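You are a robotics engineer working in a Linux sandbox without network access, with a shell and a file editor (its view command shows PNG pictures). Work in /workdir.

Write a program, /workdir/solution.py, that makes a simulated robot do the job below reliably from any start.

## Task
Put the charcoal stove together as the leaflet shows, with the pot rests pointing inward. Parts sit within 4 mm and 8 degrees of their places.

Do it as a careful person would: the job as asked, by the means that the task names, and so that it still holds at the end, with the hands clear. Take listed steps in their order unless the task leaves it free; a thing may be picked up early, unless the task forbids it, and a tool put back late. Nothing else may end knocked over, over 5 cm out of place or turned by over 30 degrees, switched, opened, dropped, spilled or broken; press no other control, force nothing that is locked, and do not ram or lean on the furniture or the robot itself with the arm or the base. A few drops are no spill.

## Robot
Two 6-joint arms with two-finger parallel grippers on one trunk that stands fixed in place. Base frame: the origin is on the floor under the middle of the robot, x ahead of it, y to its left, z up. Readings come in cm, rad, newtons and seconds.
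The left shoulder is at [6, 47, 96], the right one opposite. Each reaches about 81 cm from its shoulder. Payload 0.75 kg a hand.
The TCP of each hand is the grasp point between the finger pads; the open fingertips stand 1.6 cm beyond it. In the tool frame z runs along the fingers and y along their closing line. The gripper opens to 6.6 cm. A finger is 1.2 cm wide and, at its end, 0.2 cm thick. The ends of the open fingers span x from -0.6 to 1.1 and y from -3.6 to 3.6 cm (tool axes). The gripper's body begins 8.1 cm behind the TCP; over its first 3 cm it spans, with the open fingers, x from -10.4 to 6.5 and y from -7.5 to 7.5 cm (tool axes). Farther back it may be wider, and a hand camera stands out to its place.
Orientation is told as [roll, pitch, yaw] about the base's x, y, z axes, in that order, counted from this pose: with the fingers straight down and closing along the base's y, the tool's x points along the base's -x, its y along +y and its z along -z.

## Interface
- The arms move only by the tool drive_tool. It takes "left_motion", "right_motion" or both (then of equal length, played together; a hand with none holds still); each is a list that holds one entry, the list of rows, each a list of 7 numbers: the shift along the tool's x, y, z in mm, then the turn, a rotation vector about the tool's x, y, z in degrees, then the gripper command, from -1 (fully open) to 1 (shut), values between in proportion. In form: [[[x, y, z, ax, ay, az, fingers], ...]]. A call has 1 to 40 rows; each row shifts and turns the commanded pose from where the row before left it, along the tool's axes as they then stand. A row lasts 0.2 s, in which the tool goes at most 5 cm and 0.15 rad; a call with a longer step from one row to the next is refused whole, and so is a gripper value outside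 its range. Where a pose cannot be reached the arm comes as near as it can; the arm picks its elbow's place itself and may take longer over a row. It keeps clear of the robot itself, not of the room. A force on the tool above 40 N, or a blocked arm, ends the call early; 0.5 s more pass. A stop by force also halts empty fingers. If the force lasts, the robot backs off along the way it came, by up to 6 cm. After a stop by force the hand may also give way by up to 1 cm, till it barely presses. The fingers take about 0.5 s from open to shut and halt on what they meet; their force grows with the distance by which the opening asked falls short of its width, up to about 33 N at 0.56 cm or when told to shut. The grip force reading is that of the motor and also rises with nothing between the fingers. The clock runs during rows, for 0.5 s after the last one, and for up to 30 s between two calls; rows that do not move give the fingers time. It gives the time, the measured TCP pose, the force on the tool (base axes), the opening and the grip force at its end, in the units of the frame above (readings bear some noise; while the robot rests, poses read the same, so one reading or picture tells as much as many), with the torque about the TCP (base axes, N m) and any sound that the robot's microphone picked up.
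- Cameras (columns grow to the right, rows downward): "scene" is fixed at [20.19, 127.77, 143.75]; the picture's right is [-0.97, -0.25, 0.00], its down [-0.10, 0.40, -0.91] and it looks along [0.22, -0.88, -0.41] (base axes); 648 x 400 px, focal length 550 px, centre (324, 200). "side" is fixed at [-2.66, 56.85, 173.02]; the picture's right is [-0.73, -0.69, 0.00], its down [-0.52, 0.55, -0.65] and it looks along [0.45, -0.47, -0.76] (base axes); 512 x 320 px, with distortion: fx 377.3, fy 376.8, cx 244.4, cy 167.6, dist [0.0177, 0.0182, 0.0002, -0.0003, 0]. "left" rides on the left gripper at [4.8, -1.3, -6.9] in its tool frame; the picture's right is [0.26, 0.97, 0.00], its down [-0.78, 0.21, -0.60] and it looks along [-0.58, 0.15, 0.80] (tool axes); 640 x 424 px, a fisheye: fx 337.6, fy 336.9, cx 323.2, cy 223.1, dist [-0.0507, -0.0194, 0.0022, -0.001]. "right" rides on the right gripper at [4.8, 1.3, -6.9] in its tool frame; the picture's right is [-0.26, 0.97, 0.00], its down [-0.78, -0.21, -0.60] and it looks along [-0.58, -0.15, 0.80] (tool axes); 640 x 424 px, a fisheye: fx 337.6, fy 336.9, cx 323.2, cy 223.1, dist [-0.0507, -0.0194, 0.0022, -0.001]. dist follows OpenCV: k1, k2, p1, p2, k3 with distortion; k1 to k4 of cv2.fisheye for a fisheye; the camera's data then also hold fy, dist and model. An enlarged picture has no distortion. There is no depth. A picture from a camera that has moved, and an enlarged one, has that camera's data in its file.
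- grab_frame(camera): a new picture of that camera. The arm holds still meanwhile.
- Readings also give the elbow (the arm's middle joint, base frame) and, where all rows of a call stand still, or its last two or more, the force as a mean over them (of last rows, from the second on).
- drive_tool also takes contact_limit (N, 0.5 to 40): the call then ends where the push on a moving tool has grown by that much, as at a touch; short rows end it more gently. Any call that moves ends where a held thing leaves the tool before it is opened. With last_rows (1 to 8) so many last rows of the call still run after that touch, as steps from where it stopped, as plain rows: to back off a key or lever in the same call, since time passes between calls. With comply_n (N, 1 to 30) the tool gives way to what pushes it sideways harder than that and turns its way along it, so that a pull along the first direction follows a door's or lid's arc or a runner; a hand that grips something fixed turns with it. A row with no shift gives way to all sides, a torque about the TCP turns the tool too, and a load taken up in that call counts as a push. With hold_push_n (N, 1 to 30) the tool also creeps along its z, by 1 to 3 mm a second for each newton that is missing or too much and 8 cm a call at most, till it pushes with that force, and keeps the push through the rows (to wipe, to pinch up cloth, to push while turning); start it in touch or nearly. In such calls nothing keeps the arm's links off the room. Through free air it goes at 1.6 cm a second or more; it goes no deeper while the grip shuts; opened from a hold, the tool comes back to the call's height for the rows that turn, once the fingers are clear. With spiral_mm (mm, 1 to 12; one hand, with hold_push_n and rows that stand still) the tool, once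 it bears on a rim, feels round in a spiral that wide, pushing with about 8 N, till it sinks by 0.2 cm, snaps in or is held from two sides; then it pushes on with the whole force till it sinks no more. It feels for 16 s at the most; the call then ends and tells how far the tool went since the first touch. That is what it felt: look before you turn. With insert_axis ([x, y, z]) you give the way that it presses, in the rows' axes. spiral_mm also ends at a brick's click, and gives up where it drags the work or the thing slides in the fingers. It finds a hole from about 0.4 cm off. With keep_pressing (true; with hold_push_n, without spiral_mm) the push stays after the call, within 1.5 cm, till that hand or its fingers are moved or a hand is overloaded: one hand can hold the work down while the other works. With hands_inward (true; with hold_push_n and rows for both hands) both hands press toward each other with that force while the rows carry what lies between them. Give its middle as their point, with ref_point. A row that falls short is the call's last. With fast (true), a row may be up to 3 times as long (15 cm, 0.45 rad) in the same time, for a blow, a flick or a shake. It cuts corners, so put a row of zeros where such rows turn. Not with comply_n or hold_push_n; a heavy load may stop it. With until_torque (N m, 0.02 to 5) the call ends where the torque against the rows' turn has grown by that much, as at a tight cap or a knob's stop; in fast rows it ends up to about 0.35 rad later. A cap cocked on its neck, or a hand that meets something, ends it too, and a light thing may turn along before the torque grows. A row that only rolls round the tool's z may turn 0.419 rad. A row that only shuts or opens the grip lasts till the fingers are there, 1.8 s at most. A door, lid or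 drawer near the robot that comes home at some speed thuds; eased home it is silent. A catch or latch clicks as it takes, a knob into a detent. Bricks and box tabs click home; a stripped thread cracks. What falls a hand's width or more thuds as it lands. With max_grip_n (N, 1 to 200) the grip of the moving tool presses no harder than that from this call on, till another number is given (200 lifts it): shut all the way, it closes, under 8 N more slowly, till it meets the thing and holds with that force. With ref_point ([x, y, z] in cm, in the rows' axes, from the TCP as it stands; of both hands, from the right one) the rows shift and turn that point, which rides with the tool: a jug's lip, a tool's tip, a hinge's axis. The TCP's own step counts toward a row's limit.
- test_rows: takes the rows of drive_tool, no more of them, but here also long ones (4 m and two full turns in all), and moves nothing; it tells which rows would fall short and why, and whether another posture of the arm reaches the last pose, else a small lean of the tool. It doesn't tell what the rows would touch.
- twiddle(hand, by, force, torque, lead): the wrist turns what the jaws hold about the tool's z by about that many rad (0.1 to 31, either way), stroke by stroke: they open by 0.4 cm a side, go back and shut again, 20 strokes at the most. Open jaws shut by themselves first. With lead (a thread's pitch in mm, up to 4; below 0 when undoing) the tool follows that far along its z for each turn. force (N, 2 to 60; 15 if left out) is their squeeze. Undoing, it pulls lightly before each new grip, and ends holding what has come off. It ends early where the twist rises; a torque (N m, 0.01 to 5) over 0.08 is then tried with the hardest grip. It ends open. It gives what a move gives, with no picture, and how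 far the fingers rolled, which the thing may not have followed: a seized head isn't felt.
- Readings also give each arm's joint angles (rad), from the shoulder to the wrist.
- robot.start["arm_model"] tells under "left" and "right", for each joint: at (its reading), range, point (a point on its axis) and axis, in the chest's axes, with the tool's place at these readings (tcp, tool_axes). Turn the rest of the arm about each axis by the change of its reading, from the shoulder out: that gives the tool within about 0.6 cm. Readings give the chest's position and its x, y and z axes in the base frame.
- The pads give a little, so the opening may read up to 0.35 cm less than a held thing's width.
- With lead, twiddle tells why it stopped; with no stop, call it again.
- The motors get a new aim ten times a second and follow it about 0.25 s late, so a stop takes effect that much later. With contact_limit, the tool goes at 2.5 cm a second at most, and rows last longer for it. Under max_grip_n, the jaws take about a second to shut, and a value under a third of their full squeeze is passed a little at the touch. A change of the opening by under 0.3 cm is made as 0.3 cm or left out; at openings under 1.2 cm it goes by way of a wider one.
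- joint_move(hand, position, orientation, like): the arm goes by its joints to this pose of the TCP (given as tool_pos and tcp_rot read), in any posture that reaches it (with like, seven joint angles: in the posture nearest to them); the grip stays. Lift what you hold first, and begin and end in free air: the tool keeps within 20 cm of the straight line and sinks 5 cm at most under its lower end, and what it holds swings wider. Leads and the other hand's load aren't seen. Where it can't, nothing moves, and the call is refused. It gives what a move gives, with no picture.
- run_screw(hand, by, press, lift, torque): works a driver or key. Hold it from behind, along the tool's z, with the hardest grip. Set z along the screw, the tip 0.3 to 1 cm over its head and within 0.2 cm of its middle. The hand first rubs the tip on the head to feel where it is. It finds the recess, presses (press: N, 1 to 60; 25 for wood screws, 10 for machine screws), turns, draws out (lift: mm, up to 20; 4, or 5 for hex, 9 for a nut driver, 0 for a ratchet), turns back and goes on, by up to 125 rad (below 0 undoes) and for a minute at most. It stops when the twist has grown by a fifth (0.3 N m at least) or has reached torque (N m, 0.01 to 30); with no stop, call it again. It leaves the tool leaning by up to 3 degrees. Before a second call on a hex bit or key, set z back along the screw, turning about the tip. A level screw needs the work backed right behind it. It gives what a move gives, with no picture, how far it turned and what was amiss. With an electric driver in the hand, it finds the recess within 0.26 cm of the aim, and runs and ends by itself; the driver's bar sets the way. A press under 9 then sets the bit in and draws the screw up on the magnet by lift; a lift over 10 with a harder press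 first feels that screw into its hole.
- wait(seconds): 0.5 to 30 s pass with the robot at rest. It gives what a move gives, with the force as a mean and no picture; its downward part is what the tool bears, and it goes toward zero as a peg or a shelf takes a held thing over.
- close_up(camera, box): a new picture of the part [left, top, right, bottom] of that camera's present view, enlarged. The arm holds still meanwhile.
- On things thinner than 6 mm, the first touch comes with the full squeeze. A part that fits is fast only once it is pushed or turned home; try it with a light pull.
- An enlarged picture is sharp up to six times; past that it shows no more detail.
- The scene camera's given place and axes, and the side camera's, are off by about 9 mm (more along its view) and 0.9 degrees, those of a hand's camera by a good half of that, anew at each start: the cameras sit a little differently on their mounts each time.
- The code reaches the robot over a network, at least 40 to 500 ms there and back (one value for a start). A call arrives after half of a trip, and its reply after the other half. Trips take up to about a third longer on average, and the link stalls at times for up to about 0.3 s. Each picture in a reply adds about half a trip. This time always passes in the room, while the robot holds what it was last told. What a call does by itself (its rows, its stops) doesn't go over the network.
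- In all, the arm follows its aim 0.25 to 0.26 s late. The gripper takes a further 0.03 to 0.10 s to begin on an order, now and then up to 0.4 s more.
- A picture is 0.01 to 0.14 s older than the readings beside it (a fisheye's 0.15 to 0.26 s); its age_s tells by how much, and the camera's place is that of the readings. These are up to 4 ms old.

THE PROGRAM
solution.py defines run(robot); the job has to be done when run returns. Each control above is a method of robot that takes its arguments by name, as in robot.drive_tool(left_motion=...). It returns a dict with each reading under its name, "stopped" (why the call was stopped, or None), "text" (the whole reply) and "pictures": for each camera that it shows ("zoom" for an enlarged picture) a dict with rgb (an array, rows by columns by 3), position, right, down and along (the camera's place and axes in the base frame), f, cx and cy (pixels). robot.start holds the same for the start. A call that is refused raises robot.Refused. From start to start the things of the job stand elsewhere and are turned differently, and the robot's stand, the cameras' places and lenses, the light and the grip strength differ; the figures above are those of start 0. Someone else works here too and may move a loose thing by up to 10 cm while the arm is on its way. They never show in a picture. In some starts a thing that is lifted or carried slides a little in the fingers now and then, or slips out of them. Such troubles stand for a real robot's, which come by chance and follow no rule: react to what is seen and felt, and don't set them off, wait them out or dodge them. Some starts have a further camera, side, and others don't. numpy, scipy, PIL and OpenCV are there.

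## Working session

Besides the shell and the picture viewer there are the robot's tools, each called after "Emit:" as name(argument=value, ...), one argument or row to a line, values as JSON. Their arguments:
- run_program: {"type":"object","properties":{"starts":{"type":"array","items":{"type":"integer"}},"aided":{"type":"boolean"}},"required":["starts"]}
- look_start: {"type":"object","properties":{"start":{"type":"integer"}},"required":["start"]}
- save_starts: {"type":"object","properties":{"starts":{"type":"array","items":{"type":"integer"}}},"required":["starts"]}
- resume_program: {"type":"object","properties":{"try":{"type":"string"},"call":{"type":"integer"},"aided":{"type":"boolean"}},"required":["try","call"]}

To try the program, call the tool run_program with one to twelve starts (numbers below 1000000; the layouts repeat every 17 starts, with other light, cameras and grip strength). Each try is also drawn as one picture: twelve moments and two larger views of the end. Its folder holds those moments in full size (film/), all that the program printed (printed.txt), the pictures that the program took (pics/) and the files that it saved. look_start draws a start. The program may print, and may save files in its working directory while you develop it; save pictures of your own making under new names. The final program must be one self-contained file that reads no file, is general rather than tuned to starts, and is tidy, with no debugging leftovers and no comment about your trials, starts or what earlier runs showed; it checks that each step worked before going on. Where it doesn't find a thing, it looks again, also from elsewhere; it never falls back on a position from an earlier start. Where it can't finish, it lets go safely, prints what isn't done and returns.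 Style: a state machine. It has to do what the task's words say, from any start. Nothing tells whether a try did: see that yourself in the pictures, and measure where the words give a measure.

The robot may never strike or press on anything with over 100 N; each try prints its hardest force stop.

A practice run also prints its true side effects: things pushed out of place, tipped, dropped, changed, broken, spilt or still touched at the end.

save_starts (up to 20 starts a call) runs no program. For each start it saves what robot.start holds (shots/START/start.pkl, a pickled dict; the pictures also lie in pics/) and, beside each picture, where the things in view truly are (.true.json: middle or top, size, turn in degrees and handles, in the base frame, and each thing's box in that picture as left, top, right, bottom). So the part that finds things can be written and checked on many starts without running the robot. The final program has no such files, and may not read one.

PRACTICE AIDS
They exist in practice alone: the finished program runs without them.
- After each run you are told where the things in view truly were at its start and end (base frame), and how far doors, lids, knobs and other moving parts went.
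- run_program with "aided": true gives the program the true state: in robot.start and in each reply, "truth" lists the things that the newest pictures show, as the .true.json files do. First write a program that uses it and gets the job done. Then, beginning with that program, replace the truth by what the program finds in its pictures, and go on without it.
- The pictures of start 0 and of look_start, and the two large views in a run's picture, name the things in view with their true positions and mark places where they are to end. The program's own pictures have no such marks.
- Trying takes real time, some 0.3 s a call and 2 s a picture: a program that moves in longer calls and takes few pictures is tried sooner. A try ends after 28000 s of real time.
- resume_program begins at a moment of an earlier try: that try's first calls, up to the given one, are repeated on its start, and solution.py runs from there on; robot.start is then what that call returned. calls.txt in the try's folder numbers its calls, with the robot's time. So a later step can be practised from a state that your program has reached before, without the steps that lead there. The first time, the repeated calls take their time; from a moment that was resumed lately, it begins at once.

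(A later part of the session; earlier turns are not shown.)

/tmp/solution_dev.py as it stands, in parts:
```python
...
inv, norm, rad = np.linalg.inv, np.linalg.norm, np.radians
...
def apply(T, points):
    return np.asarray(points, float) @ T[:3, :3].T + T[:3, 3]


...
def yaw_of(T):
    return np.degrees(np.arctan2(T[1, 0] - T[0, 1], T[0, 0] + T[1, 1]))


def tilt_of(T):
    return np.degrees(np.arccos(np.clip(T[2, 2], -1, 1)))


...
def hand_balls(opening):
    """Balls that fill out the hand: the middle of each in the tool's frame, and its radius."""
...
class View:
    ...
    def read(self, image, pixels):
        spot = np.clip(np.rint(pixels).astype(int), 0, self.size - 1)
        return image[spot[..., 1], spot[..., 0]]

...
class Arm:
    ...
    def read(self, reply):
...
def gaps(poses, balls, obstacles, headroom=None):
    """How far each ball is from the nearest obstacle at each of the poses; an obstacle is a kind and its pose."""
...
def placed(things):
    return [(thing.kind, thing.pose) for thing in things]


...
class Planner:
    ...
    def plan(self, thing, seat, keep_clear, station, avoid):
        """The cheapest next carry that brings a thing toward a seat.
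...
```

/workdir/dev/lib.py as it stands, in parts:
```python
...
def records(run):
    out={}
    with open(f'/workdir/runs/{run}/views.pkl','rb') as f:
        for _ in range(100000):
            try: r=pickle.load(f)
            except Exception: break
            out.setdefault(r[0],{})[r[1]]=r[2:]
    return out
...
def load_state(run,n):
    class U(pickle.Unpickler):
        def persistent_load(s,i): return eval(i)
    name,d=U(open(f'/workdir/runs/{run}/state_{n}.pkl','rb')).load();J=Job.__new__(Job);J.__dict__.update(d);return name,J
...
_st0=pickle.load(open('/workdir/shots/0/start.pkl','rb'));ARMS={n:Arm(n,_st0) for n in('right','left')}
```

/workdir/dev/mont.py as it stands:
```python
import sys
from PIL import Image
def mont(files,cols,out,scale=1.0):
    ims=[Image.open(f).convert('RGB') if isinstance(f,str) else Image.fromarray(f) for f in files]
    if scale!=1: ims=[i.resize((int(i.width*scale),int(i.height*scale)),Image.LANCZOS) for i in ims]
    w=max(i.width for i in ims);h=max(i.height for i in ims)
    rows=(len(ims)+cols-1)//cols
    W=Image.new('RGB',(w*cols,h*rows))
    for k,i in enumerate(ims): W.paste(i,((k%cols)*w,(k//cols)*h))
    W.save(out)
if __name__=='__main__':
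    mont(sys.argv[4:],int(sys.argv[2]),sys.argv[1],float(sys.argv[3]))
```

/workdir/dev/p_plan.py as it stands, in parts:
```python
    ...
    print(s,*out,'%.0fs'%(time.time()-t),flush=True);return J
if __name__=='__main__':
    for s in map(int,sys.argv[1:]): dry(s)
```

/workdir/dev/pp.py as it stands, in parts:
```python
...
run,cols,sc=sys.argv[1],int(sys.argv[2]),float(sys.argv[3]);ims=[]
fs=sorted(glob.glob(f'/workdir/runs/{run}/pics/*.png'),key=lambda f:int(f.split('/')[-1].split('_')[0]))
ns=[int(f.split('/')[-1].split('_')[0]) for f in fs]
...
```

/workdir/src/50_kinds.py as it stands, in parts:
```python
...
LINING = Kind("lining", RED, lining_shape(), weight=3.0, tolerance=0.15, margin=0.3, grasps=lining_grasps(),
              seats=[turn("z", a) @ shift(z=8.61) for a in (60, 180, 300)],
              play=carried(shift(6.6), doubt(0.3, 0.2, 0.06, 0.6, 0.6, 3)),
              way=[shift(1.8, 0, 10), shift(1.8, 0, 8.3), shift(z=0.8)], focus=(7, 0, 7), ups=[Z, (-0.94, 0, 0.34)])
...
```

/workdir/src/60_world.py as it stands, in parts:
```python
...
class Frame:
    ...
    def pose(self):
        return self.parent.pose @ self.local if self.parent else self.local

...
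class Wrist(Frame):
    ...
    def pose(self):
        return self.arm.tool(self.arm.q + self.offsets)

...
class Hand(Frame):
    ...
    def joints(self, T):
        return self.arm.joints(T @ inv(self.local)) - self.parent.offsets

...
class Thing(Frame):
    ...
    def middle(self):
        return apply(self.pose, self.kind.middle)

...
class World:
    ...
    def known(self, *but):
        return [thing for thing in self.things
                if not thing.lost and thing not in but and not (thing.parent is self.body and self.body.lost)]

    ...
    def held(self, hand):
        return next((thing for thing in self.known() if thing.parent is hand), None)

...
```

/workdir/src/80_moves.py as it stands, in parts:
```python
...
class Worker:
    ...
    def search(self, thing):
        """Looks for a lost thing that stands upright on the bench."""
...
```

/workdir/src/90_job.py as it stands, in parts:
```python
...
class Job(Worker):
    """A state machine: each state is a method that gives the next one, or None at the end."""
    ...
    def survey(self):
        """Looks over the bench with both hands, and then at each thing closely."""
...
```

```bash
cd /workdir && cat src/40_arm.py; sed -n 1,110p src/10_geom.py
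```

```text
# ---------------------------------------------------------------- arms

UPPER_ARM, FOREARM, HAND, ELBOW_OFFSET = 30.594, 30.0, 19.98, 0.1974
JOINT_RANGE = np.array([[-3.054, -1.815, 0.035, -3.054, -1.833, -3.054], [3.054, 1.222, 3.107, 3.054, 2.199, 3.054]])
JOINT_STIFFNESS = np.array([4300.0, 26500, 22700, 7800, 3700, 1040])  # N cm a radian
JOINT_PLAY = np.array([0.006, 0.011, 0.008, 0.003, 0.003, 0.006])
FULLY_OPEN, EMPTY = 6.6, 0.12  # openings of the fingers


class Trouble(Exception):
    """A step didn't go as planned."""


class OutOfSight(Trouble):
    """No hand has a place to look from."""


class Missing(Trouble):
    def __init__(self, thing):
        super().__init__("the %s isn't where it was" % thing.kind.name)
        self.thing = thing


class Arm:
    """One arm's kinematics, and how far its joints trail their command."""

    def __init__(self, name, reply):
        self.name, self.sign = name, 1 if name == "right" else -1
        self.shoulder = np.array([6.0, -47 * self.sign, 96])
        self.read(reply)
        self.command, self.asked_opening = self.read_pose, FULLY_OPEN
        self.lag = np.c_[np.zeros(6), JOINT_PLAY]
        self.lag_doubt = np.tile(np.diag([0.02, 0.003]) ** 2, (6, 1, 1))
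        self.heading, self.load, self.travel = np.zeros(6), 0.0, 0.0

    def read(self, reply):
        R = Rotation.from_euler("xyz", reply[self.name + "_tcp_rot"]).as_matrix()
        self.read_pose = pose(R * (-1, 1, -1), reply[self.name + "_tool_pos"])
        self.q = np.delete(reply[self.name + "_joint angles"], 2)
        miss = self.read_pose - self.tool(self.q)
        J = self.jacobian(self.q)[:3]
        self.q += np.linalg.solve(J.T @ J + 10 * np.eye(6), J.T @ miss[:3, 3])
        self.opening = reply[self.name + "_grip_width"]

    def frames(self, q):
        """The frames after each joint, and last the tool's."""
        q = np.asarray(q) * (self.sign, 1, 1, self.sign, 1, self.sign) + (0, ELBOW_OFFSET, -ELBOW_OFFSET, 0, 0, 0)
        T, frames = shift(*self.shoulder), []
        for k, (axis, length) in enumerate(zip("zyyzyz", (0, 0, UPPER_ARM, FOREARM, 0, 0))):
            T = T @ shift(z=length) @ turn(axis, np.degrees(q[..., k]))
            frames.append(T)
        return frames + [T @ shift(z=HAND)]

    def tool(self, q):
        return self.frames(q)[-1]

    def jacobian(self, q):
        """The shift and turn of the TCP, in base axes, for a turn of each joint."""
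        frames = np.array(self.frames(q))
        axes = frames[range(6), :3, [2, 1, 1, 2, 1, 2]] * np.array([self.sign, 1, 1, self.sign, 1, self.sign])[:, None]
        return np.c_[np.cross(axes, frames[6, :3, 3] - frames[:6, :3, 3]), axes].T

    def weight_torque(self, q):
        """The joints' torque under a newton's weight at the TCP."""
        frames = self.frames(q)
        levers = [np.cross(frames[6][..., :3, 3] - frames[k][..., :3, 3], frames[k][..., :3, axis])[..., 2]
                  for k, axis in enumerate((2, 1, 1, 2, 1, 2))]
        return np.stack(levers, axis=-1) * (self.sign, 1, 1, self.sign, 1, self.sign)

    def joints(self, T):
        """The joint angles for tool poses."""
        x, y, z = np.moveaxis(T[..., :3, :3], -1, 0)
        wrist = T[..., :3, 3] - HAND * z - self.shoulder
        stretch = (dot(wrist, wrist) - UPPER_ARM ** 2 - FOREARM ** 2) / (2 * UPPER_ARM * FOREARM)
        elbow = np.arccos(np.clip(stretch, -1, 1))
        lift = (np.arctan2(norm(wrist[..., :2], axis=-1), wrist[..., 2])
                - np.arctan2(FOREARM * np.sin(elbow), UPPER_ARM + FOREARM * np.cos(elbow)))
        out, slant = unit(wrist * (1, 1, 0)), (lift + elbow)[..., None]
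        along, under = out * np.sin(slant) + Z * np.cos(slant), out * np.cos(slant) - Z * np.sin(slant)
        return np.stack([self.sign * np.arctan2(out[..., 1], out[..., 0]), lift - ELBOW_OFFSET, elbow + ELBOW_OFFSET,
                         self.sign * np.arctan2(dot(np.cross(Z, out), z), dot(under, z)),
                         np.arccos(np.clip(dot(along, z), -1, 1)),
                         self.sign * np.arctan2(dot(along, y), -dot(along, x))], axis=-1)

    def raised(self, q, height):
        """The posture with the tool that much higher, drawn toward the shoulder as far as the reach asks."""
        T = shift(z=height) @ self.tool(q)
        wrist = T[:3, 3] - HAND * T[:3, 2] - self.shoulder
        excess = norm(wrist[:2]) - np.sqrt(max(59 ** 2 - wrist[2] ** 2, 100))
        return within_range(self.joints(shift(*-max(excess, 0) * unit(wrist[:2])) @ T))

    def rows(self, path):
        """Rows that lead each joint along a path, ahead of it by as much as it trails."""
        rows, self.heading = [], np.zeros(6)
        sags = self.lag[:, 0] - self.load * self.weight_torque(path) / JOINT_STIFFNESS
        for q, ahead, sag in zip(path, np.r_[path[1:], path[-1:]], sags):
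            self.heading = np.clip(self.heading + (ahead - q) / 0.0015, -1, 1)
            target = self.tool(q + sag + self.heading * self.lag[:, 1])
            step = to_step(inv(self.command) @ target)
            step /= max(1.0, norm(step[:3]) / 4.8, norm(step[3:]) / 0.145)
            rows.append([*(10 * step[:3]).tolist(), *np.degrees(step[3:]).tolist(), self.finger_command()])
            self.command = self.command @ to_pose(step)
        return rows

    def finger_command(self):
        return float(1 - 2 * self.asked_opening / FULLY_OPEN)

    def learn(self, target):
        """Corrects each joint's sag and play by how far it has come to rest off its target."""
        h = np.c_[np.ones(6), self.heading]
        spread = dot(self.lag_doubt, h[:, None])
        gain = spread / (dot(spread, h) + 0.0015 ** 2 / (0.02 + self.heading ** 2))[:, None]
        self.lag += gain * np.clip(target - self.q, -0.03, 0.03)[:, None]
        self.lag = np.clip(self.lag, (-0.05, 0), (0.05, 0.025))
        self.lag_doubt -= gain[:, :, None] * spread[:, None]


def within_range(q):
    return np.clip(q, JOINT_RANGE[0] + (0.05, 0.07, 0.38, 0.05, 0.05, 0.05), JOINT_RANGE[1] - 0.05)


def strain(q):
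    """How awkward postures are; infinite where they are out of reach or too near a limit."""
    room = np.minimum(q - JOINT_RANGE[0], JOINT_RANGE[1] - q).min(-1)
    elbow, wrist = q[..., 2] - ELBOW_OFFSET, q[..., 4]
    cost = (8 * np.maximum(0.7 - elbow, 0) + 8 * np.maximum(0.45 - wrist, 0) + 4 * np.maximum(0.25 - room, 0)
            + 0.15 * q[..., 3] ** 2)
    return np.where((room > 0.08) & (elbow > 0.3) & (wrist > 0.15) & (abs(q[..., 3]) < 2.2), cost, np.inf)


class Rig:
    """Drives both arms."""

    def __init__(self, robot):
        self.robot = robot
        self.arms = [Arm(name, robot.start) for name in ("right", "left")]

    def send(self, rows):
        reply = self.robot.drive_tool(**{arm.name + "_motion": [some] for arm, some in rows.items()})
        for arm in self.arms:
            arm.read(reply)
        fault = reply["stopped"] or next((key for key in reply if "as far as" in key), None)
        if fault:
            for arm in rows:
                self.rebase(arm)
            raise Trouble(fault)

    def rebase(self, arm):
        """Makes the command known again after a call that was cut short."""
        arm.command = arm.read_pose
        target = arm.tool(arm.q + arm.lag[:, 0] - arm.load * arm.weight_torque(arm.q) / JOINT_STIFFNESS)
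        orientation = Rotation.from_matrix(target[:3, :3] * (-1, 1, -1)).as_euler("xyz")
        try:
            reply = self.robot.joint_move(hand=arm.name, position=target[:3, 3].tolist(),
                                          orientation=orientation.tolist(), like=np.insert(arm.q, 2, 0).tolist())
        except self.robot.Refused:
            return
        arm.read(reply)
        arm.command = arm.read_pose if reply["stopped"] else target

    def move(self, routes, speed=20.0, free=True):
        """Takes each arm through its postures, at some cm a second; free says that it ends in free air."""
        corners = {arm: np.vstack([arm.q, route]) for arm, route in routes.items()}
        count = max(map(len, corners.values()))
        fine = np.linspace(0, count - 1, 20 * (count - 1) + 1)
        paths = {arm: resample(q, np.linspace(0, count - 1, len(q)), fine) for arm, q in corners.items()}
        times = np.r_[0, np.cumsum(np.max([row_times(arm.tool(q), speed) for arm, q in paths.items()], axis=0))]
        beats = np.convolve(np.ones(int(times[-1]) + 1), np.ones(3 if times[-1] > 2 and speed > 8 else 1))
        moments = np.r_[0, np.cumsum(beats) / beats.sum(), 1] * times[-1]
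        rows = {arm: arm.rows(resample(q, times, moments)) for arm, q in paths.items()}
        for arm, q in paths.items():
            way = norm(np.diff(q, axis=0), axis=1).sum()
            arm.travel += way
            arm.lag_doubt += np.diag([0.001 ** 2 + (0.015 * way) ** 2, 0.0005 ** 2 + (0.001 * way) ** 2])
        for start in range(0, len(moments), 40):
            self.send({arm: some[start:start + 40] for arm, some in rows.items()})
        if free:
            for arm, q in paths.items():
                arm.learn(q[-1])

    def set_fingers(self, openings):
        for arm, opening in openings.items():
            arm.asked_opening = min(opening, FULLY_OPEN)
        self.send({arm: [[0.0] * 6 + [arm.finger_command()]] * 2 for arm in openings})


def resample(path, times, moments):
    return np.stack([np.interp(moments, times, column) for column in path.T], axis=1)


def row_times(poses, speed):
    """How many rows each step between these poses takes."""
    steps = np.diff(poses, axis=0)
    turns = norm(steps[:, :3, :3], axis=(1, 2)) / np.sqrt(2)
    return np.maximum(norm(steps[:, :3, 3], axis=1) / min(0.2 * speed, 3.0), turns / 0.105) + 1e-9
"""Puts the charcoal stove together: ash pan, air shutter, grate, three linings and three pot rests.

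The hands' cameras match the edges of known shapes, and one Kalman filter keeps track of the hands and the things.
The planner picks hand, grasp and way for each carry. Job, at the end, is the state machine that runs it all.
Lengths are in cm, and poses are 4 x 4 matrices.
"""
import contextlib
import dataclasses
import functools
import itertools
import operator

import cv2
import numpy as np
from scipy import ndimage
from scipy.spatial import ConvexHull, KDTree
from scipy.spatial.transform import Rotation

inv, norm, rad = np.linalg.inv, np.linalg.norm, np.radians
first = operator.itemgetter(0)
X, Y, Z = np.eye(3)


# ---------------------------------------------------------------- poses

def pose(R=None, p=None):
    T = np.eye(4)
    if R is not None:
        T[:3, :3] = R
    if p is not None:
        T[:3, 3] = p
    return T


def shift(x=0.0, y=0.0, z=0.0):
    return pose(p=(x, y, z))


def turn(axis, degrees):
    i, j = {"x": (1, 2), "y": (2, 0), "z": (0, 1)}[axis]
    c, s = np.cos(rad(degrees)), np.sin(rad(degrees))
    T = np.zeros(np.shape(c) + (4, 4)) + np.eye(4)
    T[..., i, i], T[..., i, j], T[..., j, i], T[..., j, j] = c, -s, s, c
    return T


def to_pose(step):
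    """The pose of a step: a shift and a rotation vector."""
    return pose(Rotation.from_rotvec(step[3:]).as_matrix(), step[:3])


def to_step(T):
    return np.r_[T[:3, 3], Rotation.from_matrix(T[:3, :3]).as_rotvec()]


def adjoint(T):
    """Carries a small step in the frame T over to the frame that T is given in."""
    A = np.zeros((6, 6))
    A[:3, :3] = A[3:, 3:] = T[:3, :3]
    A[:3, 3:] = np.cross(T[:3, 3], T[:3, :3].T).T
    return A


def apply(T, points):
    return np.asarray(points, float) @ T[:3, :3].T + T[:3, 3]


def unit(v):
    return v / np.maximum(norm(v, axis=-1, keepdims=True), 1e-12)


def dot(a, b):
    return np.einsum("...i,...i->...", a, b)


def angle_between(A, B):
    return np.degrees(np.arccos(np.clip((np.sum(A[:3, :3] * B[:3, :3]) - 1) / 2, -1, 1)))


def yaw_of(T):
    return np.degrees(np.arctan2(T[1, 0] - T[0, 1], T[0, 0] + T[1, 1]))


def tilt_of(T):
    return np.degrees(np.arccos(np.clip(T[2, 2], -1, 1)))


def blend(A, B, t):
    R = A[:3, :3] @ Rotation.from_rotvec(t * to_step(inv(A) @ B)[3:]).as_matrix()
    return pose(R, (1 - t) * A[:3, 3] + t * B[:3, 3])


def doubt(*sizes):
    """The covariance of a pose, from its errors along x, y, z in cm and about them in degrees, or one of each."""
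    sizes = np.repeat(sizes, 6 // len(sizes))
    return np.diag(np.r_[sizes[:3], rad(sizes[3:])] ** 2)


def carried(T, spread):
    """A covariance in the frame T, told in the frame that T is given in."""
    return adjoint(T) @ spread @ adjoint(T).T


# ---------------------------------------------------------------- shapes

class Shape:
    """A rigid body: triangles that hide things, and edges to look for in pictures.

    An edge holds its two ends and the normals of its two faces. A sharp edge
    shows from all sides, a smooth one only as an outline.
```

```bash
cd /workdir && cat > dev/r_survey.py <<'E'
"""replays a try's own pictures through the survey"""
from lib import *
import lib
from PIL import Image
def replay(run,limit=60,hook=None):
    fs=sorted((f for f in glob.glob(f'/workdir/runs/{run}/pics/*.png') if re.search(r'\d_(left|right).png',f)),key=lambda f:int(f.split('/')[-1].split('_')[0]))[2:2+limit]
    pics=[(f.split('_')[-1][:-4],f.split('/')[-1],{**json.load(open(f[:-3]+'json')),'rgb':np.array(Image.open(f).convert('RGB'))}) for f in fs]
    class R:
        start=lib._st0;Refused=KeyError
    J=Job(R);W=J.world;cur={'k':0}
    camT=lambda p:pose(Rotation.from_matrix(np.c_[p['right'],p['down'],p['along']]).as_matrix(),p['position'])
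    mount={}
    for n in('left','right'):
        mount[n]=inv(ARMS[n].read_pose)@camT(lib._st0['pictures'][n])
    def set_arm(name,p):
        h=[h for h in W.hands if h.name==name][0];T=camT(p)@inv(mount[name]);q=h.arm.joints(T);h.arm.travel+=norm(q-h.arm.q);h.arm.q,h.arm.read_pose=q,T;return h
    def move(routes,*a,**k):
        for n in('left','right'):
            nxt=[p for m,_,p in pics[cur['k']:cur['k']+4] if m==n]
            if nxt: set_arm(n,nxt[0])
    def aim(point,*a):
        m,_,p=pics[cur['k']];print('aim',point.round());return set_arm(m,p)
    def picture(hand):
        m,f,p=pics[cur['k']];cur['k']+=1;assert m==hand.name,(m,f);cur['f']=f;return p
    J.rig.move,J.aim,W.picture=move,aim,picture
    of,om=W.find,W.measure
    def find(h,v,x,s):
        r=of(h,v,x,s)
        print(cur['f'],'find',x.kind.name,'%.2f'%r[0],*((apply(r[2],x.kind.middle),round(yaw_of(r[2])),'score %.2f'%r[1].score) if r[1] else ()),'bench %.2f'%W.bench.local[2,3])
        if hook: hook(cur['f'],W,h,v,x,s,r)
        return r
    W.find=find
    try: J.survey()
    except (Trouble,IndexError) as e: print('END',repr(e))
    return J
import re
if __name__=='__main__':
    J=replay(sys.argv[1])
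    print([(x.kind.name,x.middle.round(1),round(yaw_of(x.pose))) for x in J.world.known()],[h.wood for h in J.world.hands])
E
dev/py r_survey.py 045_start91
```

```text
003_right.png find body 0.00 bench 75.00
003_right.png find lining 0.16 [ 36.23 -30.87   3.8 ] -16 score 0.37 bench 75.00
003_right.png find lining 0.16 [ 36.23 -30.87   3.8 ] -16 score 0.37 bench 75.00
003_right.png find lining 0.16 [ 36.23 -30.87   3.8 ] -16 score 0.37 bench 75.00
003_right.png find grate 0.46 [42.73  0.6   1.23] -69 score 0.47 bench 75.00
003_right.png find ash pan 0.67 [26.65  0.39  1.19] -35 score 0.69 bench 75.00
003_right.png find shutter's stand 0.79 [ 41.35 -23.46   4.3 ] 1 score 0.80 bench 73.43
003_right.png find pot rests' stand 0.43 [50.12 22.66  3.79] -175 score 0.43 bench 73.92
006_left.png find body 0.00 bench 73.92
006_left.png find lining 0.72 [57.34 48.43  3.8 ] 33 score 0.72 bench 73.92
006_left.png find lining 0.71 [35.31 38.82  3.8 ] -168 score 0.71 bench 73.92
006_left.png find lining 0.70 [56.23 30.32  3.8 ] -87 score 0.70 bench 73.87
006_left.png find grate 0.50 [30.67  3.88  1.23] 46 score 0.82 bench 73.89
006_left.png find pot rests' stand 0.41 [ 36.03 -14.79   3.79] -72 score 0.46 bench 73.89
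009_right.png find body 0.15 [ 44.84 -18.3    7.39] -67 score 0.38 bench 73.79
009_right.png find grate 0.32 [41.95 -9.79  1.23] 112 score 0.32 bench 73.79
009_right.png find pot rests' stand 0.62 [ 59.48 -17.3    3.79] 3 score 0.64 bench 73.79
010_left.png find body 0.71 [55.25  7.47  7.4 ] 3 score 0.74 bench 74.50
010_left.png find grate 0.73 [33.32  5.39  1.23] -131 score 0.73 bench 74.61
aim [55.  7. 82.]
022_left.png find body 0.72 [55.3   6.69  7.39] 2 score 0.73 bench 74.61
aim [58. 50. 78.]
025_left.png find lining 0.72 [57.84 49.94  3.8 ] 36 score 0.73 bench 74.63
aim [36. 40. 78.]
027_left.png find lining 0.76 [35.75 39.76  3.8 ] -165 score 0.76 bench 74.61
aim [57. 33. 78.]
030_left.png find lining 0.72 [57.35 32.6   3.8 ] -84 score 0.73 bench 74.61
aim [33.  5. 76.]
032_left.png find grate 0.75 [33.08  4.83  1.23] 49 score 0.76 bench 74.59
aim [28. 14. 76.]
035_left.png find ash pan 0.00 bench 74.54
aim [28. 14. 76.]
037_left.png find ash pan 0.18 [18.87 10.64  1.19] 91 score 0.46 bench 74.54
aim [ 40. -25.  79.]
041_right.png find shutter's stand 0.64 [ 40.92 -27.94   4.3 ] 4 score 0.67 bench 74.54
aim [ 58. -20.  78.]
045_left.png find pot rests' stand 0.72 [ 56.86 -24.08   3.79] 2 score 0.76 bench 74.29
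aim [28. 14. 77.]
049_right.png find ash pan 0.51 [49.   27.8   1.19] 77 score 0.52 bench 74.26
aim [49. 28. 75.]
052_right.png find ash pan 0.00 bench 74.26
aim [49. 28. 75.]
054_right.png find ash pan 0.44 [56.6  19.54  1.19] -142 score 0.44 bench 74.26
aim [36. 15. 77.]
057_right.png find ash pan 0.69 [ 39.58 -14.36   1.19] 22 score 0.72 bench 74.26
aim [ 40. -14.  75.]
059_right.png find ash pan 0.66 [ 40.93 -14.9    1.19] 20 score 0.68 bench 74.26
[('body', array([55.4,  6.7, 81.6]), 2), ('lining', array([57.7, 49.9, 78. ]), 36), ('lining', array([35.6, 39.8, 78. ]), -165), ('lining', array([57.2, 32.5, 78. ]), -84), ('grate', array([33. ,  4.9, 75.4]), 48), ('ash pan', array([ 40.9, -14.7,  75.4]), 20), ("shutter's stand", array([ 40.7, -27.8,  75.7]), 4), ("pot rests' stand", array([ 58.5, -23.2,  76.2]), 2), ('shutter', array([ 40.7, -27.8,  79.1]), 4), ('pot rest', array([ 56. , -29.3,  78.4]), 2), ('pot rest', array([ 55.8, -23.3,  78.4]), 2), ('pot rest', array([ 55.6, -17.3,  78.4]), 2)] [array([ 0.14, -0.28], dtype=float32), array([ 0.11, -0.23], dtype=float32)]
```

```bash
cd /workdir && for d in runs/02[89]* runs/03* runs/04*; do [ -f $d/log.txt ] && grep -m1 WORLD $d/log.txt | awk -v d=$(basename $d) '{printf "%s:%s ", d, $1}'; done; echo; dev/py - <<'E'
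import glob,re,numpy as np
n=0
for f in sorted(glob.glob('/workdir/runs/0[2-4]*/log.txt')):
    if f.split('/')[-2]<'026': continue
    L=open(f).read().split('\n')
    k=[i for i,l in enumerate(L) if ' WORLD ' in l]
    if not k or 'STATE survey' not in L[0]: continue
    n+=1
    W=[(m[0],float(m[1]),float(m[2])) for m in re.findall(r"([a-z ]{4,5})\((\S+) (\S+) ",L[k[0]])]
    for l in L[:k[0]]:
        m=re.search(r"^(\d+) .*find (\w) (.*) (0\.\d+) \[\s*(\S+)\s+(\S+)",l)
        if m and float(m[4])>0.55:
            d=min(np.hypot(x-float(m[5]),y-float(m[6])) for nm,x,y in W if nm.strip()==m[3][:5].strip())
            if d>8 or float(m[4])<0.6 and int(m[1])>15: print(f.split('/')[-2],l[:90],'off %.0f'%d)
print(n)
E
```

```text
029_start38:40 029_start41:39 030_start34:33 030_start35:32 030_start38:33 030_start42:33 032_start44:32 032_start47:32 033_start44:32 033_start46:32 033_start49:34 035_start19:33 035_start33:32 035_start42:33 035_start53:33 036_start19:33 036_start33:32 036_start42:33 036_start53:33 037_start19:33 037_start33:32 037_start42:33 037_start53:33 039_start60:33 039_start67:32 044_start72:33 044_start73:33 044_start74:32 044_start75:33 044_start76:34 044_start77:33 044_start78:32 044_start79:32 044_start80:32 044_start81:32 044_start82:33 044_start83:33 046_start91:32 
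026_start15 41 110s    find r pot rests' stand 0.57 [ 63.9  -35.41   3.79] -1 0 off 1
026_start25 3 4s    find r ash pan 0.62 [46.55  5.11  1.19] -93 0 off 37
026_start29 5 4s    find l lining 0.58 [68.84 72.43  3.8 ] -50 0 off 34
027_start3 5 4s    find l ash pan 0.62 [47.33 -6.11  1.19] -89 0 off 22
029_start38 3 4s    find r ash pan 0.62 [44.17 -4.56  1.19] 94 0 off 18
029_start38 5 4s    find l ash pan 0.56 [44.73 -0.89  1.19] -92 0 off 22
029_start41 37 79s    find l lining 0.57 [54.63 22.27  3.8 ] -82 0 off 2
030_start38 3 4s    find r ash pan 0.56 [42.78 -3.33  1.19] 80 0 off 19
037_start42 3 4s    find r ash pan 0.56 [45.48 -0.49  1.19] 88 0 off 33
039_start60 28 64s    find l ash pan 0.59 [ 31.63 -14.54   1.19] -93 0 off 0
044_start72 3 4s    find r ash pan 0.57 [ 85.59 -47.14   1.19] -178 0 off 53
044_start72 5 4s    find l ash pan 0.60 [44.52 -1.65  1.19] -90 0 off 21
044_start73 3 4s    find r ash pan 0.59 [45.18 -2.96  1.19] 91 0 off 23
044_start81 3 4s    find r ash pan 0.62 [43.86 -4.93  1.19] 84 0 off 20
50
```

```bash
cd /workdir && cat src/70_plan.py
```

```text
# ---------------------------------------------------------------- planning

STAND_OFF = shift(z=-5.5)  # where the open hand waits before a grasp and after it
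LIFT = shift(z=4)
LEAST_PLAY = 1.1  # how much wider than a thing the fingers open at least


def ball_middles(poses, balls):
    return balls[..., :3] @ poses[..., :3, :3].swapaxes(-1, -2) + poses[..., None, :3, 3]


def gaps(poses, balls, obstacles, headroom=None):
    """How far each ball is from the nearest obstacle at each of the poses; an obstacle is a kind and its pose."""
    middles = ball_middles(poses, balls)
    room = headroom(middles) if headroom else np.full(middles.shape[:-1], 99.0)
    for kind, T in obstacles:
        near = norm(middles - apply(T, kind.middle), axis=-1) < kind.radius + balls[..., 3] + 3
        room[near] = np.minimum(room[near], kind.distance(apply(inv(T), middles[near])))
    return room - balls[..., 3]


def crowding(tools, balls, obstacles, headroom=None):
    room = (gaps(tools, balls, obstacles, headroom) / (0.6 + 0.5 * np.minimum(balls[..., 3], 2))).min(-1)
    return np.where(room > 0.05, 8 * np.maximum(1 - room, 0) ** 2, np.inf)


def open_balls(widths, play=LEAST_PLAY):
    return np.array([hand_balls(round(width + play, 1)) for width in widths])


def tools_along(ways, grasps):
    """For each way of a thing and each grasp, the tool's poses on it, and last the one where it stands off."""
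    tools = ways[:, None] @ grasps[:, None]
    return np.concatenate([tools, tools[:, :, -1:] @ STAND_OFF], axis=2)


def slant_cost(tools):
    return 0.8 * np.arccos(-tools[..., -1, 2, 2].clip(-1, 1)) ** 2


def reach_cost(hand, tools):
    q = hand.joints(tools)
    return np.where(np.ptp(q, axis=-2).max(-1) < 1.5, strain(q).max(-1), np.inf) + slant_cost(tools)


def placed(things):
    return [(thing.kind, thing.pose) for thing in things]


def footprint(obstacles):
    return np.concatenate([np.zeros((0, 3))] + [apply(T, kind.points) for kind, T in obstacles])[:, :2]


@functools.cache
def leanings(*tilts):
    """Turns of the tool with the fingers tilted by so much from straight down."""
    return np.array([turn("z", azimuth) @ turn("y", 180 - tilt) @ turn("z", azimuth + roll) for tilt in tilts
                     for azimuth in range(0, 360 if tilt else 1, 45) for roll in range(0, 360, 30)])


def way_down(T):
    return np.stack([LIFT @ T, T], axis=-3)


def by_way_of(start, stops, place_costs, weakness, end, most):
    """The cost of getting a thing to its end by each first place, hand and grasp; and the cheapest chain's places.

    start, stops and end hold the cost of each hand and grasp there. No place counts as farther from the end than most.
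    """
    onward, next_place, layers = end, np.full(end.shape, -1), []
    for _ in range(4):
        leaving = (stops + weakness + onward).reshape(len(stops), -1)
        layers.append(next_place.ravel()[leaving.argmin(1)])
        via = stops + (np.minimum(leaving.min(1), most) + place_costs)[:, None, None]
        next_place, onward = np.where(via.min(0) < end, via.argmin(0), -1), np.minimum(via.min(0), end)
    chain = [(start + via).min((1, 2)).argmin()]
    while layers[-1][chain[-1]] >= 0:
        chain.append(layers.pop()[chain[-1]])
    return start + via, chain


def repeat_cost(grasps, tried):
    return sum(2 * (norm(grasps - grasp, axis=(1, 2)) < 0.1) for grasp in tried)


@dataclasses.dataclass
class Plan:
    """Which hand takes a thing how, and by which way, given in the frame base, it puts it down."""
    cost: float
    thing: Thing
    hand: Hand
    grasp: np.ndarray
    width: float
    base: Frame
    way: np.ndarray


class Planner:
    def __init__(self, world):
        self.world = world

    def effort(self, hand, ways, grasps, widths, obstacles):
        """The cost of leading a thing along each way by each grasp."""
        tools = tools_along(ways, grasps)
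        cost = reach_cost(hand, tools)
        way, grasp = np.nonzero(np.isfinite(cost))
        cost[way, grasp] += crowding(tools[way, grasp], open_balls(widths)[grasp, None], obstacles,
                                     self.world.headroom).max(-1)
        return cost

    def pick_costs(self, thing):
        """The cost of taking a thing up with each hand and grasp."""
        kind, way = thing.kind, np.array([[self.way_out(thing), thing.pose]])
        obstacles = placed(self.world.known(thing))
        shutting = crowding(thing.pose @ kind.grasps, open_balls(kind.widths, 0), obstacles)
        return kind.weakness + shutting + [self.effort(hand, way, kind.grasps, kind.widths, obstacles)[0]
                                           for hand in self.world.hands]

    def bench_places(self, thing, keep_clear):
        """Free places on the bench for a thing, its lie at each, and a cost that falls with the room around it."""
        kind, world = thing.kind, self.world
        random = np.random.default_rng(0)
        lies = random.integers(len(kind.lies), size=(2, 3000)).min(0)
        poses = turn("z", random.uniform(0, 360, 3000)) @ kind.lies[lies]
        poses[:, :3, 3] += apply(world.bench.pose, random.choice(world.on_bench, 3000))
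        points = ball_middles(poses, kind.points[::4])[..., :2]
        room = np.min([KDTree(taken).query(points, distance_upper_bound=8)[0].min(1) + spare for taken, spare in
                       ((footprint(placed(world.known(thing)) + keep_clear), 0), (world.off_bench[:, :2], 1.5))], 0)
        costs = np.where(room > 3.2, 2 * np.maximum(1 - room / 8, 0) + 2 * (lies > 0), np.inf)
        costs += 0.04 * norm(points.mean(1) - thing.middle[:2], axis=1)
        some = np.r_[0, np.nonzero(np.isfinite(costs))[0][:800]]
        return poses[some], lies[some], costs[some]

    def next_carry(self, things, keep_clear, station, avoid):
        """Shares the free seats out among things of a kind, and gives the easiest carry that this asks for."""
        seats = self.world.free_seats(things[0].kind)
        plans = [[self.plan(thing, seat, keep_clear, station, avoid) for seat in seats] for thing in things]
        shares = [[some[k] for some, k in zip(plans, order)] for order in itertools.permutations(range(len(seats)))]
        best = min(shares, key=lambda share: sum(plan.cost if plan else 100 for plan in share))
        return min(filter(None, best), key=lambda plan: plan.cost, default=None)

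    def plan(self, thing, seat, keep_clear, station, avoid):
        """The cheapest next carry that brings a thing toward a seat.

        It is set down on the bench where one grasp doesn't serve at both ends, or where the body has yet to be
        brought to a station.
        """
        kind, world, hands = thing.kind, self.world, self.world.hands
        obstacles, holder = placed(world.known(thing)), thing.parent if thing.parent in hands else None
        grasps, widths, costs, blindness = kind.grasps, kind.widths, kind.weakness, kind.blindness
        if holder:
            blindness = np.r_[blindness, blindness[norm(inv(grasps) - thing.local, axis=(1, 2)).argmin()]]
            grasps, widths = np.r_[grasps, [inv(thing.local)]], np.r_[widths, holder.arm.opening]
            costs = np.r_[costs, np.inf]
            start = np.full((2, len(grasps)), np.inf)
            start[hands.index(holder), -1] = 0
        else:
            start = self.pick_costs(thing) + repeat_cost(grasps, avoid)

        def efforts(ways, obstacles):
            return np.stack([self.effort(hand, ways, grasps, widths, obstacles) for hand in hands], axis=1)

        park, ways = station is not None, kind.seats[seat] @ kind.way @ kind.twins[:, None]
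        ends = efforts(station @ ways, [(BODY, station)]) if park else efforts(world.body.pose @ ways, obstacles)
        ends += blindness
        totals = start + ends + (np.inf if park else 0)
        if totals.min() > start.min() + ends.min() + kind.regrasp_cost or np.isinf(totals.min()):
            places, lies, place_costs = self.bench_places(thing, keep_clear)
            low = crowding(kind.lies[:, None] @ grasps, open_balls(widths), [], lambda points: points[..., 2])
            stops = np.stack([low[lies]] * 2, axis=1)
            for k, (place, stop) in itertools.product(range(2), zip(places, stops)):
                some = np.isfinite(stop[k])
                stop[k, some] += reach_cost(hands[k], tools_along(way_down(place[None]), grasps[some]))[0]
            unchecked, place_costs = np.ones(len(places), bool), place_costs + kind.regrasp_cost
            for _ in range(len(places) + 1):
                vias, used = by_way_of(start, stops, place_costs, costs, ends.min(0), 30 if park else np.inf)
                used = [place for place in used if unchecked[place]]
                if not used:
                    break
                stops[used], unchecked[used] = efforts(way_down(places[used]), obstacles), False
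            totals = np.r_[totals, vias]
        if np.isinf(totals.min()):
            return None
        end, hand, grasp = np.unravel_index(totals.argmin(), totals.shape)
        base, way = ((world.body, ways[end]) if end < len(ways)
                     else (world.bench, way_down(inv(world.bench.pose) @ places[end - len(ways)])))
        return Plan(totals.min(), thing, hands[hand], grasps[grasp], widths[grasp], base, way)

    def shove(self, thing):
        """A plan for the fingertips to push a thing toward open bench, where it can be grasped."""
        world, plans, balls = self.world, [], hand_balls(LEAST_PLAY)
        obstacles, points = placed(world.known(thing)), apply(thing.pose, thing.kind.points)
        top = points[points[:, 2] > points[:, 2].max() - 0.5].mean(0) - 0.5 * Z
        taken, bench = KDTree(footprint(obstacles)), KDTree(world.on_bench[:, :2])
        for push, back in itertools.product(turn("z", np.arange(0, 360, 20))[:, :3, 0], (2.2, 4)):
            moves = np.array([shift(*length * push) for length in (back + 6, 5, 2, 0)])
            room = gaps(moves, np.pad(points, ((0, 0), (0, 1))), obstacles).min(1)
            if room.min() < min(room[-1] - 0.2, 0.5) or room[:-1].min() < 0.2:
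                continue
            end = (top + 6 * push)[:2]
            tools = shift(*top - back * push) @ leanings(0, 20, 40, 55) @ shift(-0.35, 0, -1.6)
            drawback = (np.maximum(*(crowding(T, balls, placed([thing])) for T in (tools, tools @ STAND_OFF)))
                        + 1.5 * (bench.query(end)[0] - min(taken.query(end)[0], 10)))
            for hand in world.hands:
                cost = drawback + self.effort(hand, moves[None], tools, np.zeros(len(tools)), obstacles)[0]
                plans.append(Plan(cost.min(), thing, hand, inv(thing.pose) @ tools[cost.argmin()], 0, world.bench,
                                  inv(world.bench.pose) @ moves[:1] @ thing.pose))
        return min((plan for plan in plans if np.isfinite(plan.cost)), key=lambda plan: plan.cost, default=None)

    def way_out(self, thing):
        """The pose at which a thing is free of what it lies on or in."""
        kind, body = thing.kind, self.world.body.pose
        for seat in kind.seats:
            entry, end = (apply(body @ T, kind.middle) for T in (seat @ kind.way[-2], seat))
            along = unit(entry - end)
            depth = (entry - thing.middle) @ along
            if 0.3 < depth < norm(entry - end) + 2 and norm(entry - thing.middle - depth * along) < 3:
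                return shift(*(depth + 0.8) * along + 0.3 * Z) @ thing.pose
        return LIFT @ thing.pose

    def route(self, hand, goal):
        """Postures by which a hand, with what it holds, gets to a goal clear of everything."""
        arm, held = hand.arm, self.world.held(hand)
        balls, found = hand_balls(round(arm.opening, 1)), []
        if held:
            balls = np.r_[balls, np.pad(apply(held.local, held.kind.points[::3]), ((0, 0), (0, 1)))]
        heights = [hand.tool(q)[2, 3] for q in (arm.q, goal)]
        for level in (None, *(max(heights) + np.array([0, 3, 6, 10, 14, 18, 23]))):
            vias = [] if level is None else [arm.raised(q, level - z) for q, z in zip((arm.q, goal), heights)]
            corners = np.array([arm.q, *vias, goal])
            tools = hand.tool(resample(corners, np.linspace(0, 1, len(corners)), np.linspace(0, 1, 30 * len(corners))))
            room = gaps(tools, balls, placed(self.world.known(held)), self.world.headroom)
            middles = ball_middles(tools, balls)
            wanted = np.minimum(3, np.min([room[k] + 0.3 * norm(middles - middles[k], axis=-1) for k in (0, -1)], 0))
            lack = (1 - (room + 0.3) / (np.maximum(wanted, 0) + 0.3)).clip(0)[room < wanted - 0.05].max(initial=0)
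            found.append((row_times(tools, 20).sum() + 150 * lack ** 2, lack, corners[1:]))
        _, lack, corners = min(found, key=first)
        if lack > 0.8:
            raise Trouble("no free way for the %s hand" % hand.name)
        return corners

    def viewpoint(self, hands, point, distance, but, avoid=()):
        """A hand and a posture in which its camera has a good sight of a point, away from some places of it."""
        world, found = self.world, []
        for hand in hands:
            eye, other = hand.camera.local[:3, 3], world.other(hand)
            sight = distance * unit(np.array([-0.36, -0.07 * hand.arm.sign, 1]))
            tools = shift(*point) @ leanings(0, 20, 40) @ shift(*-eye - sight)
            q = hand.joints(tools)
            eyes = tools[:, :3, :3] @ eye + tools[:, :3, 3]
            room = gaps(tools, hand_balls(FULLY_OPEN), placed(world.known()), world.headroom).min(1)
            apart = norm(arm_points(hand, q)[:, :, None] - arm_points(other, other.arm.q), axis=-1).min((1, 2))
            cost = (strain(q) + 0.5 * abs(q - hand.arm.q).max(1) + 12 * (unit(eyes - point)[:, 2] - 0.88) ** 2
                    + np.where((room > 4) & (apart > 19), 0, np.inf)
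                    + sum(5 * np.maximum(1 - norm(eyes - place, axis=1) / 15, 0) for place in avoid))
            for k in np.argsort(cost)[:25]:
                back = inv(tools[k] @ hand.camera.local)
                screens = apply(back @ hand.camera.pose, world.screens(hand, *but))
                unseen = hidden(apply(back, point + 3 * np.array([X, Y, -X, -Y, 0 * Z])), screens).mean()
                found.append((cost[k] + 6 * unseen, hand, q[k]))
        cost, hand, q = min(found, key=first)
        if np.isinf(cost):
            raise OutOfSight("no place to look from")
        return hand, q


def arm_points(hand, q):
    """Points along the forearm and the hand."""
    elbow, wrist, tip = (hand.arm.frames(q)[k][..., :3, 3] for k in (2, 3, 6))
    return np.stack([elbow, (elbow + wrist) / 2, wrist, (wrist + tip) / 2, tip], axis=-2)
```

```bash
cd /workdir && awk '$1>=296 && $1<=322' runs/044_start78/log.txt | cut -c1-200; dev/py - <<'E'
from lib import *
R=records('044_start78')
n0=max(int(f.split('_')[-1][:-4]) for f in glob.glob('/workdir/runs/044_start78/state_*.pkl') if int(f.split('_')[-1][:-4])<312)
J=load_state('044_start78',n0)[1];W=J.world;print(n0,W.bench.pose[2,3])
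for n in range(298,318):
    if n in R and 'before' in R[n]:
        h,op,cam,T,things=R[n].get('after',R[n]['before']);b=hand_balls(round(op,1))
        g=gaps(T,b,[],W.headroom);k=g.argmin()
        x=W.held(J.plan.hand);g2=gaps(T,b,placed(W.known(x)));
        lin=min((T@cam@t for kk,r,t in things if kk=='lining'),key=lambda t:norm(apply(t,LINING.middle)-T[:3,3]))
        print(n,h,T[:3,3],'tilt %.0f'%(180-tilt_of(T)),'bench gap %.2f'%g[k],b[k],'things %.2f'%g2.min(),'lining low %.2f tilt %.0f'%(apply(lin,LINING.cloud)[:,2].min()-W.bench.pose[2,3],tilt_of(lin)))
E
```

```text
296 494s   fingers [('l', 6.6, 6.56, 0.1)]
297 494s    see l lining True [0.84] [0.12 0.10 -0.07|0.2 0.1 0.2] 
297 494s STATE choose (431 real 56 cpu)
297 494s STATE pick (435 real 59 cpu) lining left to BENCH [34. 58.  4.] cost 16.7 at [34.  55.5 76. ] tilt 55 [6.2 6.8 6.9]
298 499s   fingers [('l', 4.02, 4.04, 0.0)]
299 502s   move l [46.6 54.5 80. ] err [0.04 0.1  0.17] F [-7. -1.  1.]
300 502s    see l lining True [0.87] [0.20 0.08 -0.06|-0.0 0.2 -0.0] 
301 504s   move l [43.9 54.4 77.6] err [-0.22 -0.05 -0.24] F [ 6.  1. -3.]
302 504s    see l lining True [0.9] [0.06 -0.01 0.01|-0.0 0.1 -0.1] 
302 504s    off beside 0.06 short -0.29
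303 506s   move l [42.3 54.5 76.5] err [ 0.13 -0.04  0.03] F [ 5. -0. -3.]
304 506s    see l lining True [0.89] [-0.01 -0.03 0.00|-0.0 0.1 -0.1] 
304 506s    off beside 0.10 short 0.13
305 508s   fingers [('l', 0.0, 1.64, 28.0)]
306 510s   move l [42.2 54.5 80.5] err [-0.06  0.   -0.07] F [ 6.  1. -7.]
307 510s    see l lining True [0.68 0.87] [1.66 -0.78 0.16|-2.3 -6.0 4.6] grip[0.49 -0.24 1.11|3.5 6.9 1.4]
307 510s STATE put (445 real 60 cpu)
308 518s   move l [29.6 51.2 84.5] err [-0.17  0.11  0.18] F [ 1. -1. -2.]
309 518s    see l lining True [0.22 0.71] [-1.80 0.59 -1.24|10.3 6.2 -12.4] grip[0.17 -0.09 1.41|-1.4 -8.8 6.8]
310 521s   move l [30.  50.9 80.3] err [ 0.13 -0.12  0.2 ] F [-2.  0.  3.]
311 521s    see l lining True [0.34 0.82] [-0.78 0.12 -0.25|1.9 7.4 -3.4] grip[0.04 -0.10 1.44|-3.6 -16.1 3.4]
311 521s    off beside 1.83 short 0.19
312 523s !! drive_tool left [30.4, 50.69, 80.21] [0.578, 0.646, 0.0, 2.332, -1.011, 1.319, 0.346] stopped in row 4 (left hand): the force on the tool passed its limit at 40 N (the readings are from af
313 524s TROUBLE stopped in row 4 (left hand): the force on the tool passed its limit at 40 N (the readings are from after the stop); the commanded pose is now the measured one
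313 524s STATE recover (455 real 60 cpu)
314 526s   move l [30.6 50.5 84.2] err [ 0.14 -0.14  0.01] F [ 1. -2. -7.]
314 526s STATE check (457 real 60 cpu)
314 526s STATE choose (457 real 60 cpu)
314 526s STATE put (461 real 64 cpu)
315 538s   move l [42.6 55.  81.4] err [-0.34 -0.1  -0.54] F [ 2.  0. -2.]
316 538s    see l lining True [0.27 0.86] [-0.67 0.34 -0.76|5.8 7.5 -2.0] grip[0.01 -0.02 0.05|1.4 -9.5 -1.4]
317 540s   move l [43.  55.4 78. ] err [0.08 0.08 0.04] F [-4. -2. -3.]
318 540s    see l lining True [0.88] [0.01 -0.01 0.01|-0.1 0.0 0.0] grip[0.01 -0.02 0.06|1.4 -9.4 -1.5]
318 540s    off beside 0.19 short 0.03
319 542s   fingers [('l', 2.74, 2.72, 0.1)]
320 544s   move l [46.6 57.4 81.6] err [ 0.01  0.03 -0.09] F [-5. -2.  1.]
320 544s STATE check (474 real 64 cpu)
321 547s   move l [44.6 57.  90.9] err [0.1  0.08 0.23] F [ 6.  1. -2.]
322 548s   fingers [('l', 6.6, 6.6, 0.1)]
307 73.88234439803337
300 left [45.84 54.96 80.96] tilt 55 bench gap 4.29 [ 0.79 -2.09  1.5   0.1 ] things 94.50 lining low -0.01 tilt 70
302 left [43.14 54.91 78.62] tilt 55 bench gap 1.95 [ 0.79 -2.09  1.5   0.1 ] things 94.50 lining low -0.02 tilt 70
304 left [41.53 54.98 77.48] tilt 55 bench gap 0.81 [ 0.79 -2.09  1.5   0.1 ] things 94.50 lining low -0.01 tilt 70
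307 left [41.44 54.97 81.47] tilt 56 bench gap 5.66 [ 0.79 -0.99  1.5   0.1 ] things 94.50 lining low 2.10 tilt 65
309 left [29.61 52.09 85.36] tilt 57 bench gap 2.08 [-1.4 -6.  -9.7  2.1] things 7.60 lining low 2.25 tilt 12
311 left [30.18 51.54 81.28] tilt 70 bench gap 1.40 [ -8.2  -1.3 -12.2   2.8] things 1.84 lining low -0.07 tilt 7
316 left [41.76 55.45 82.07] tilt 49 bench gap 6.33 [ 0.79 -0.89  1.5   0.1 ] things 94.50 lining low 3.35 tilt 78
```

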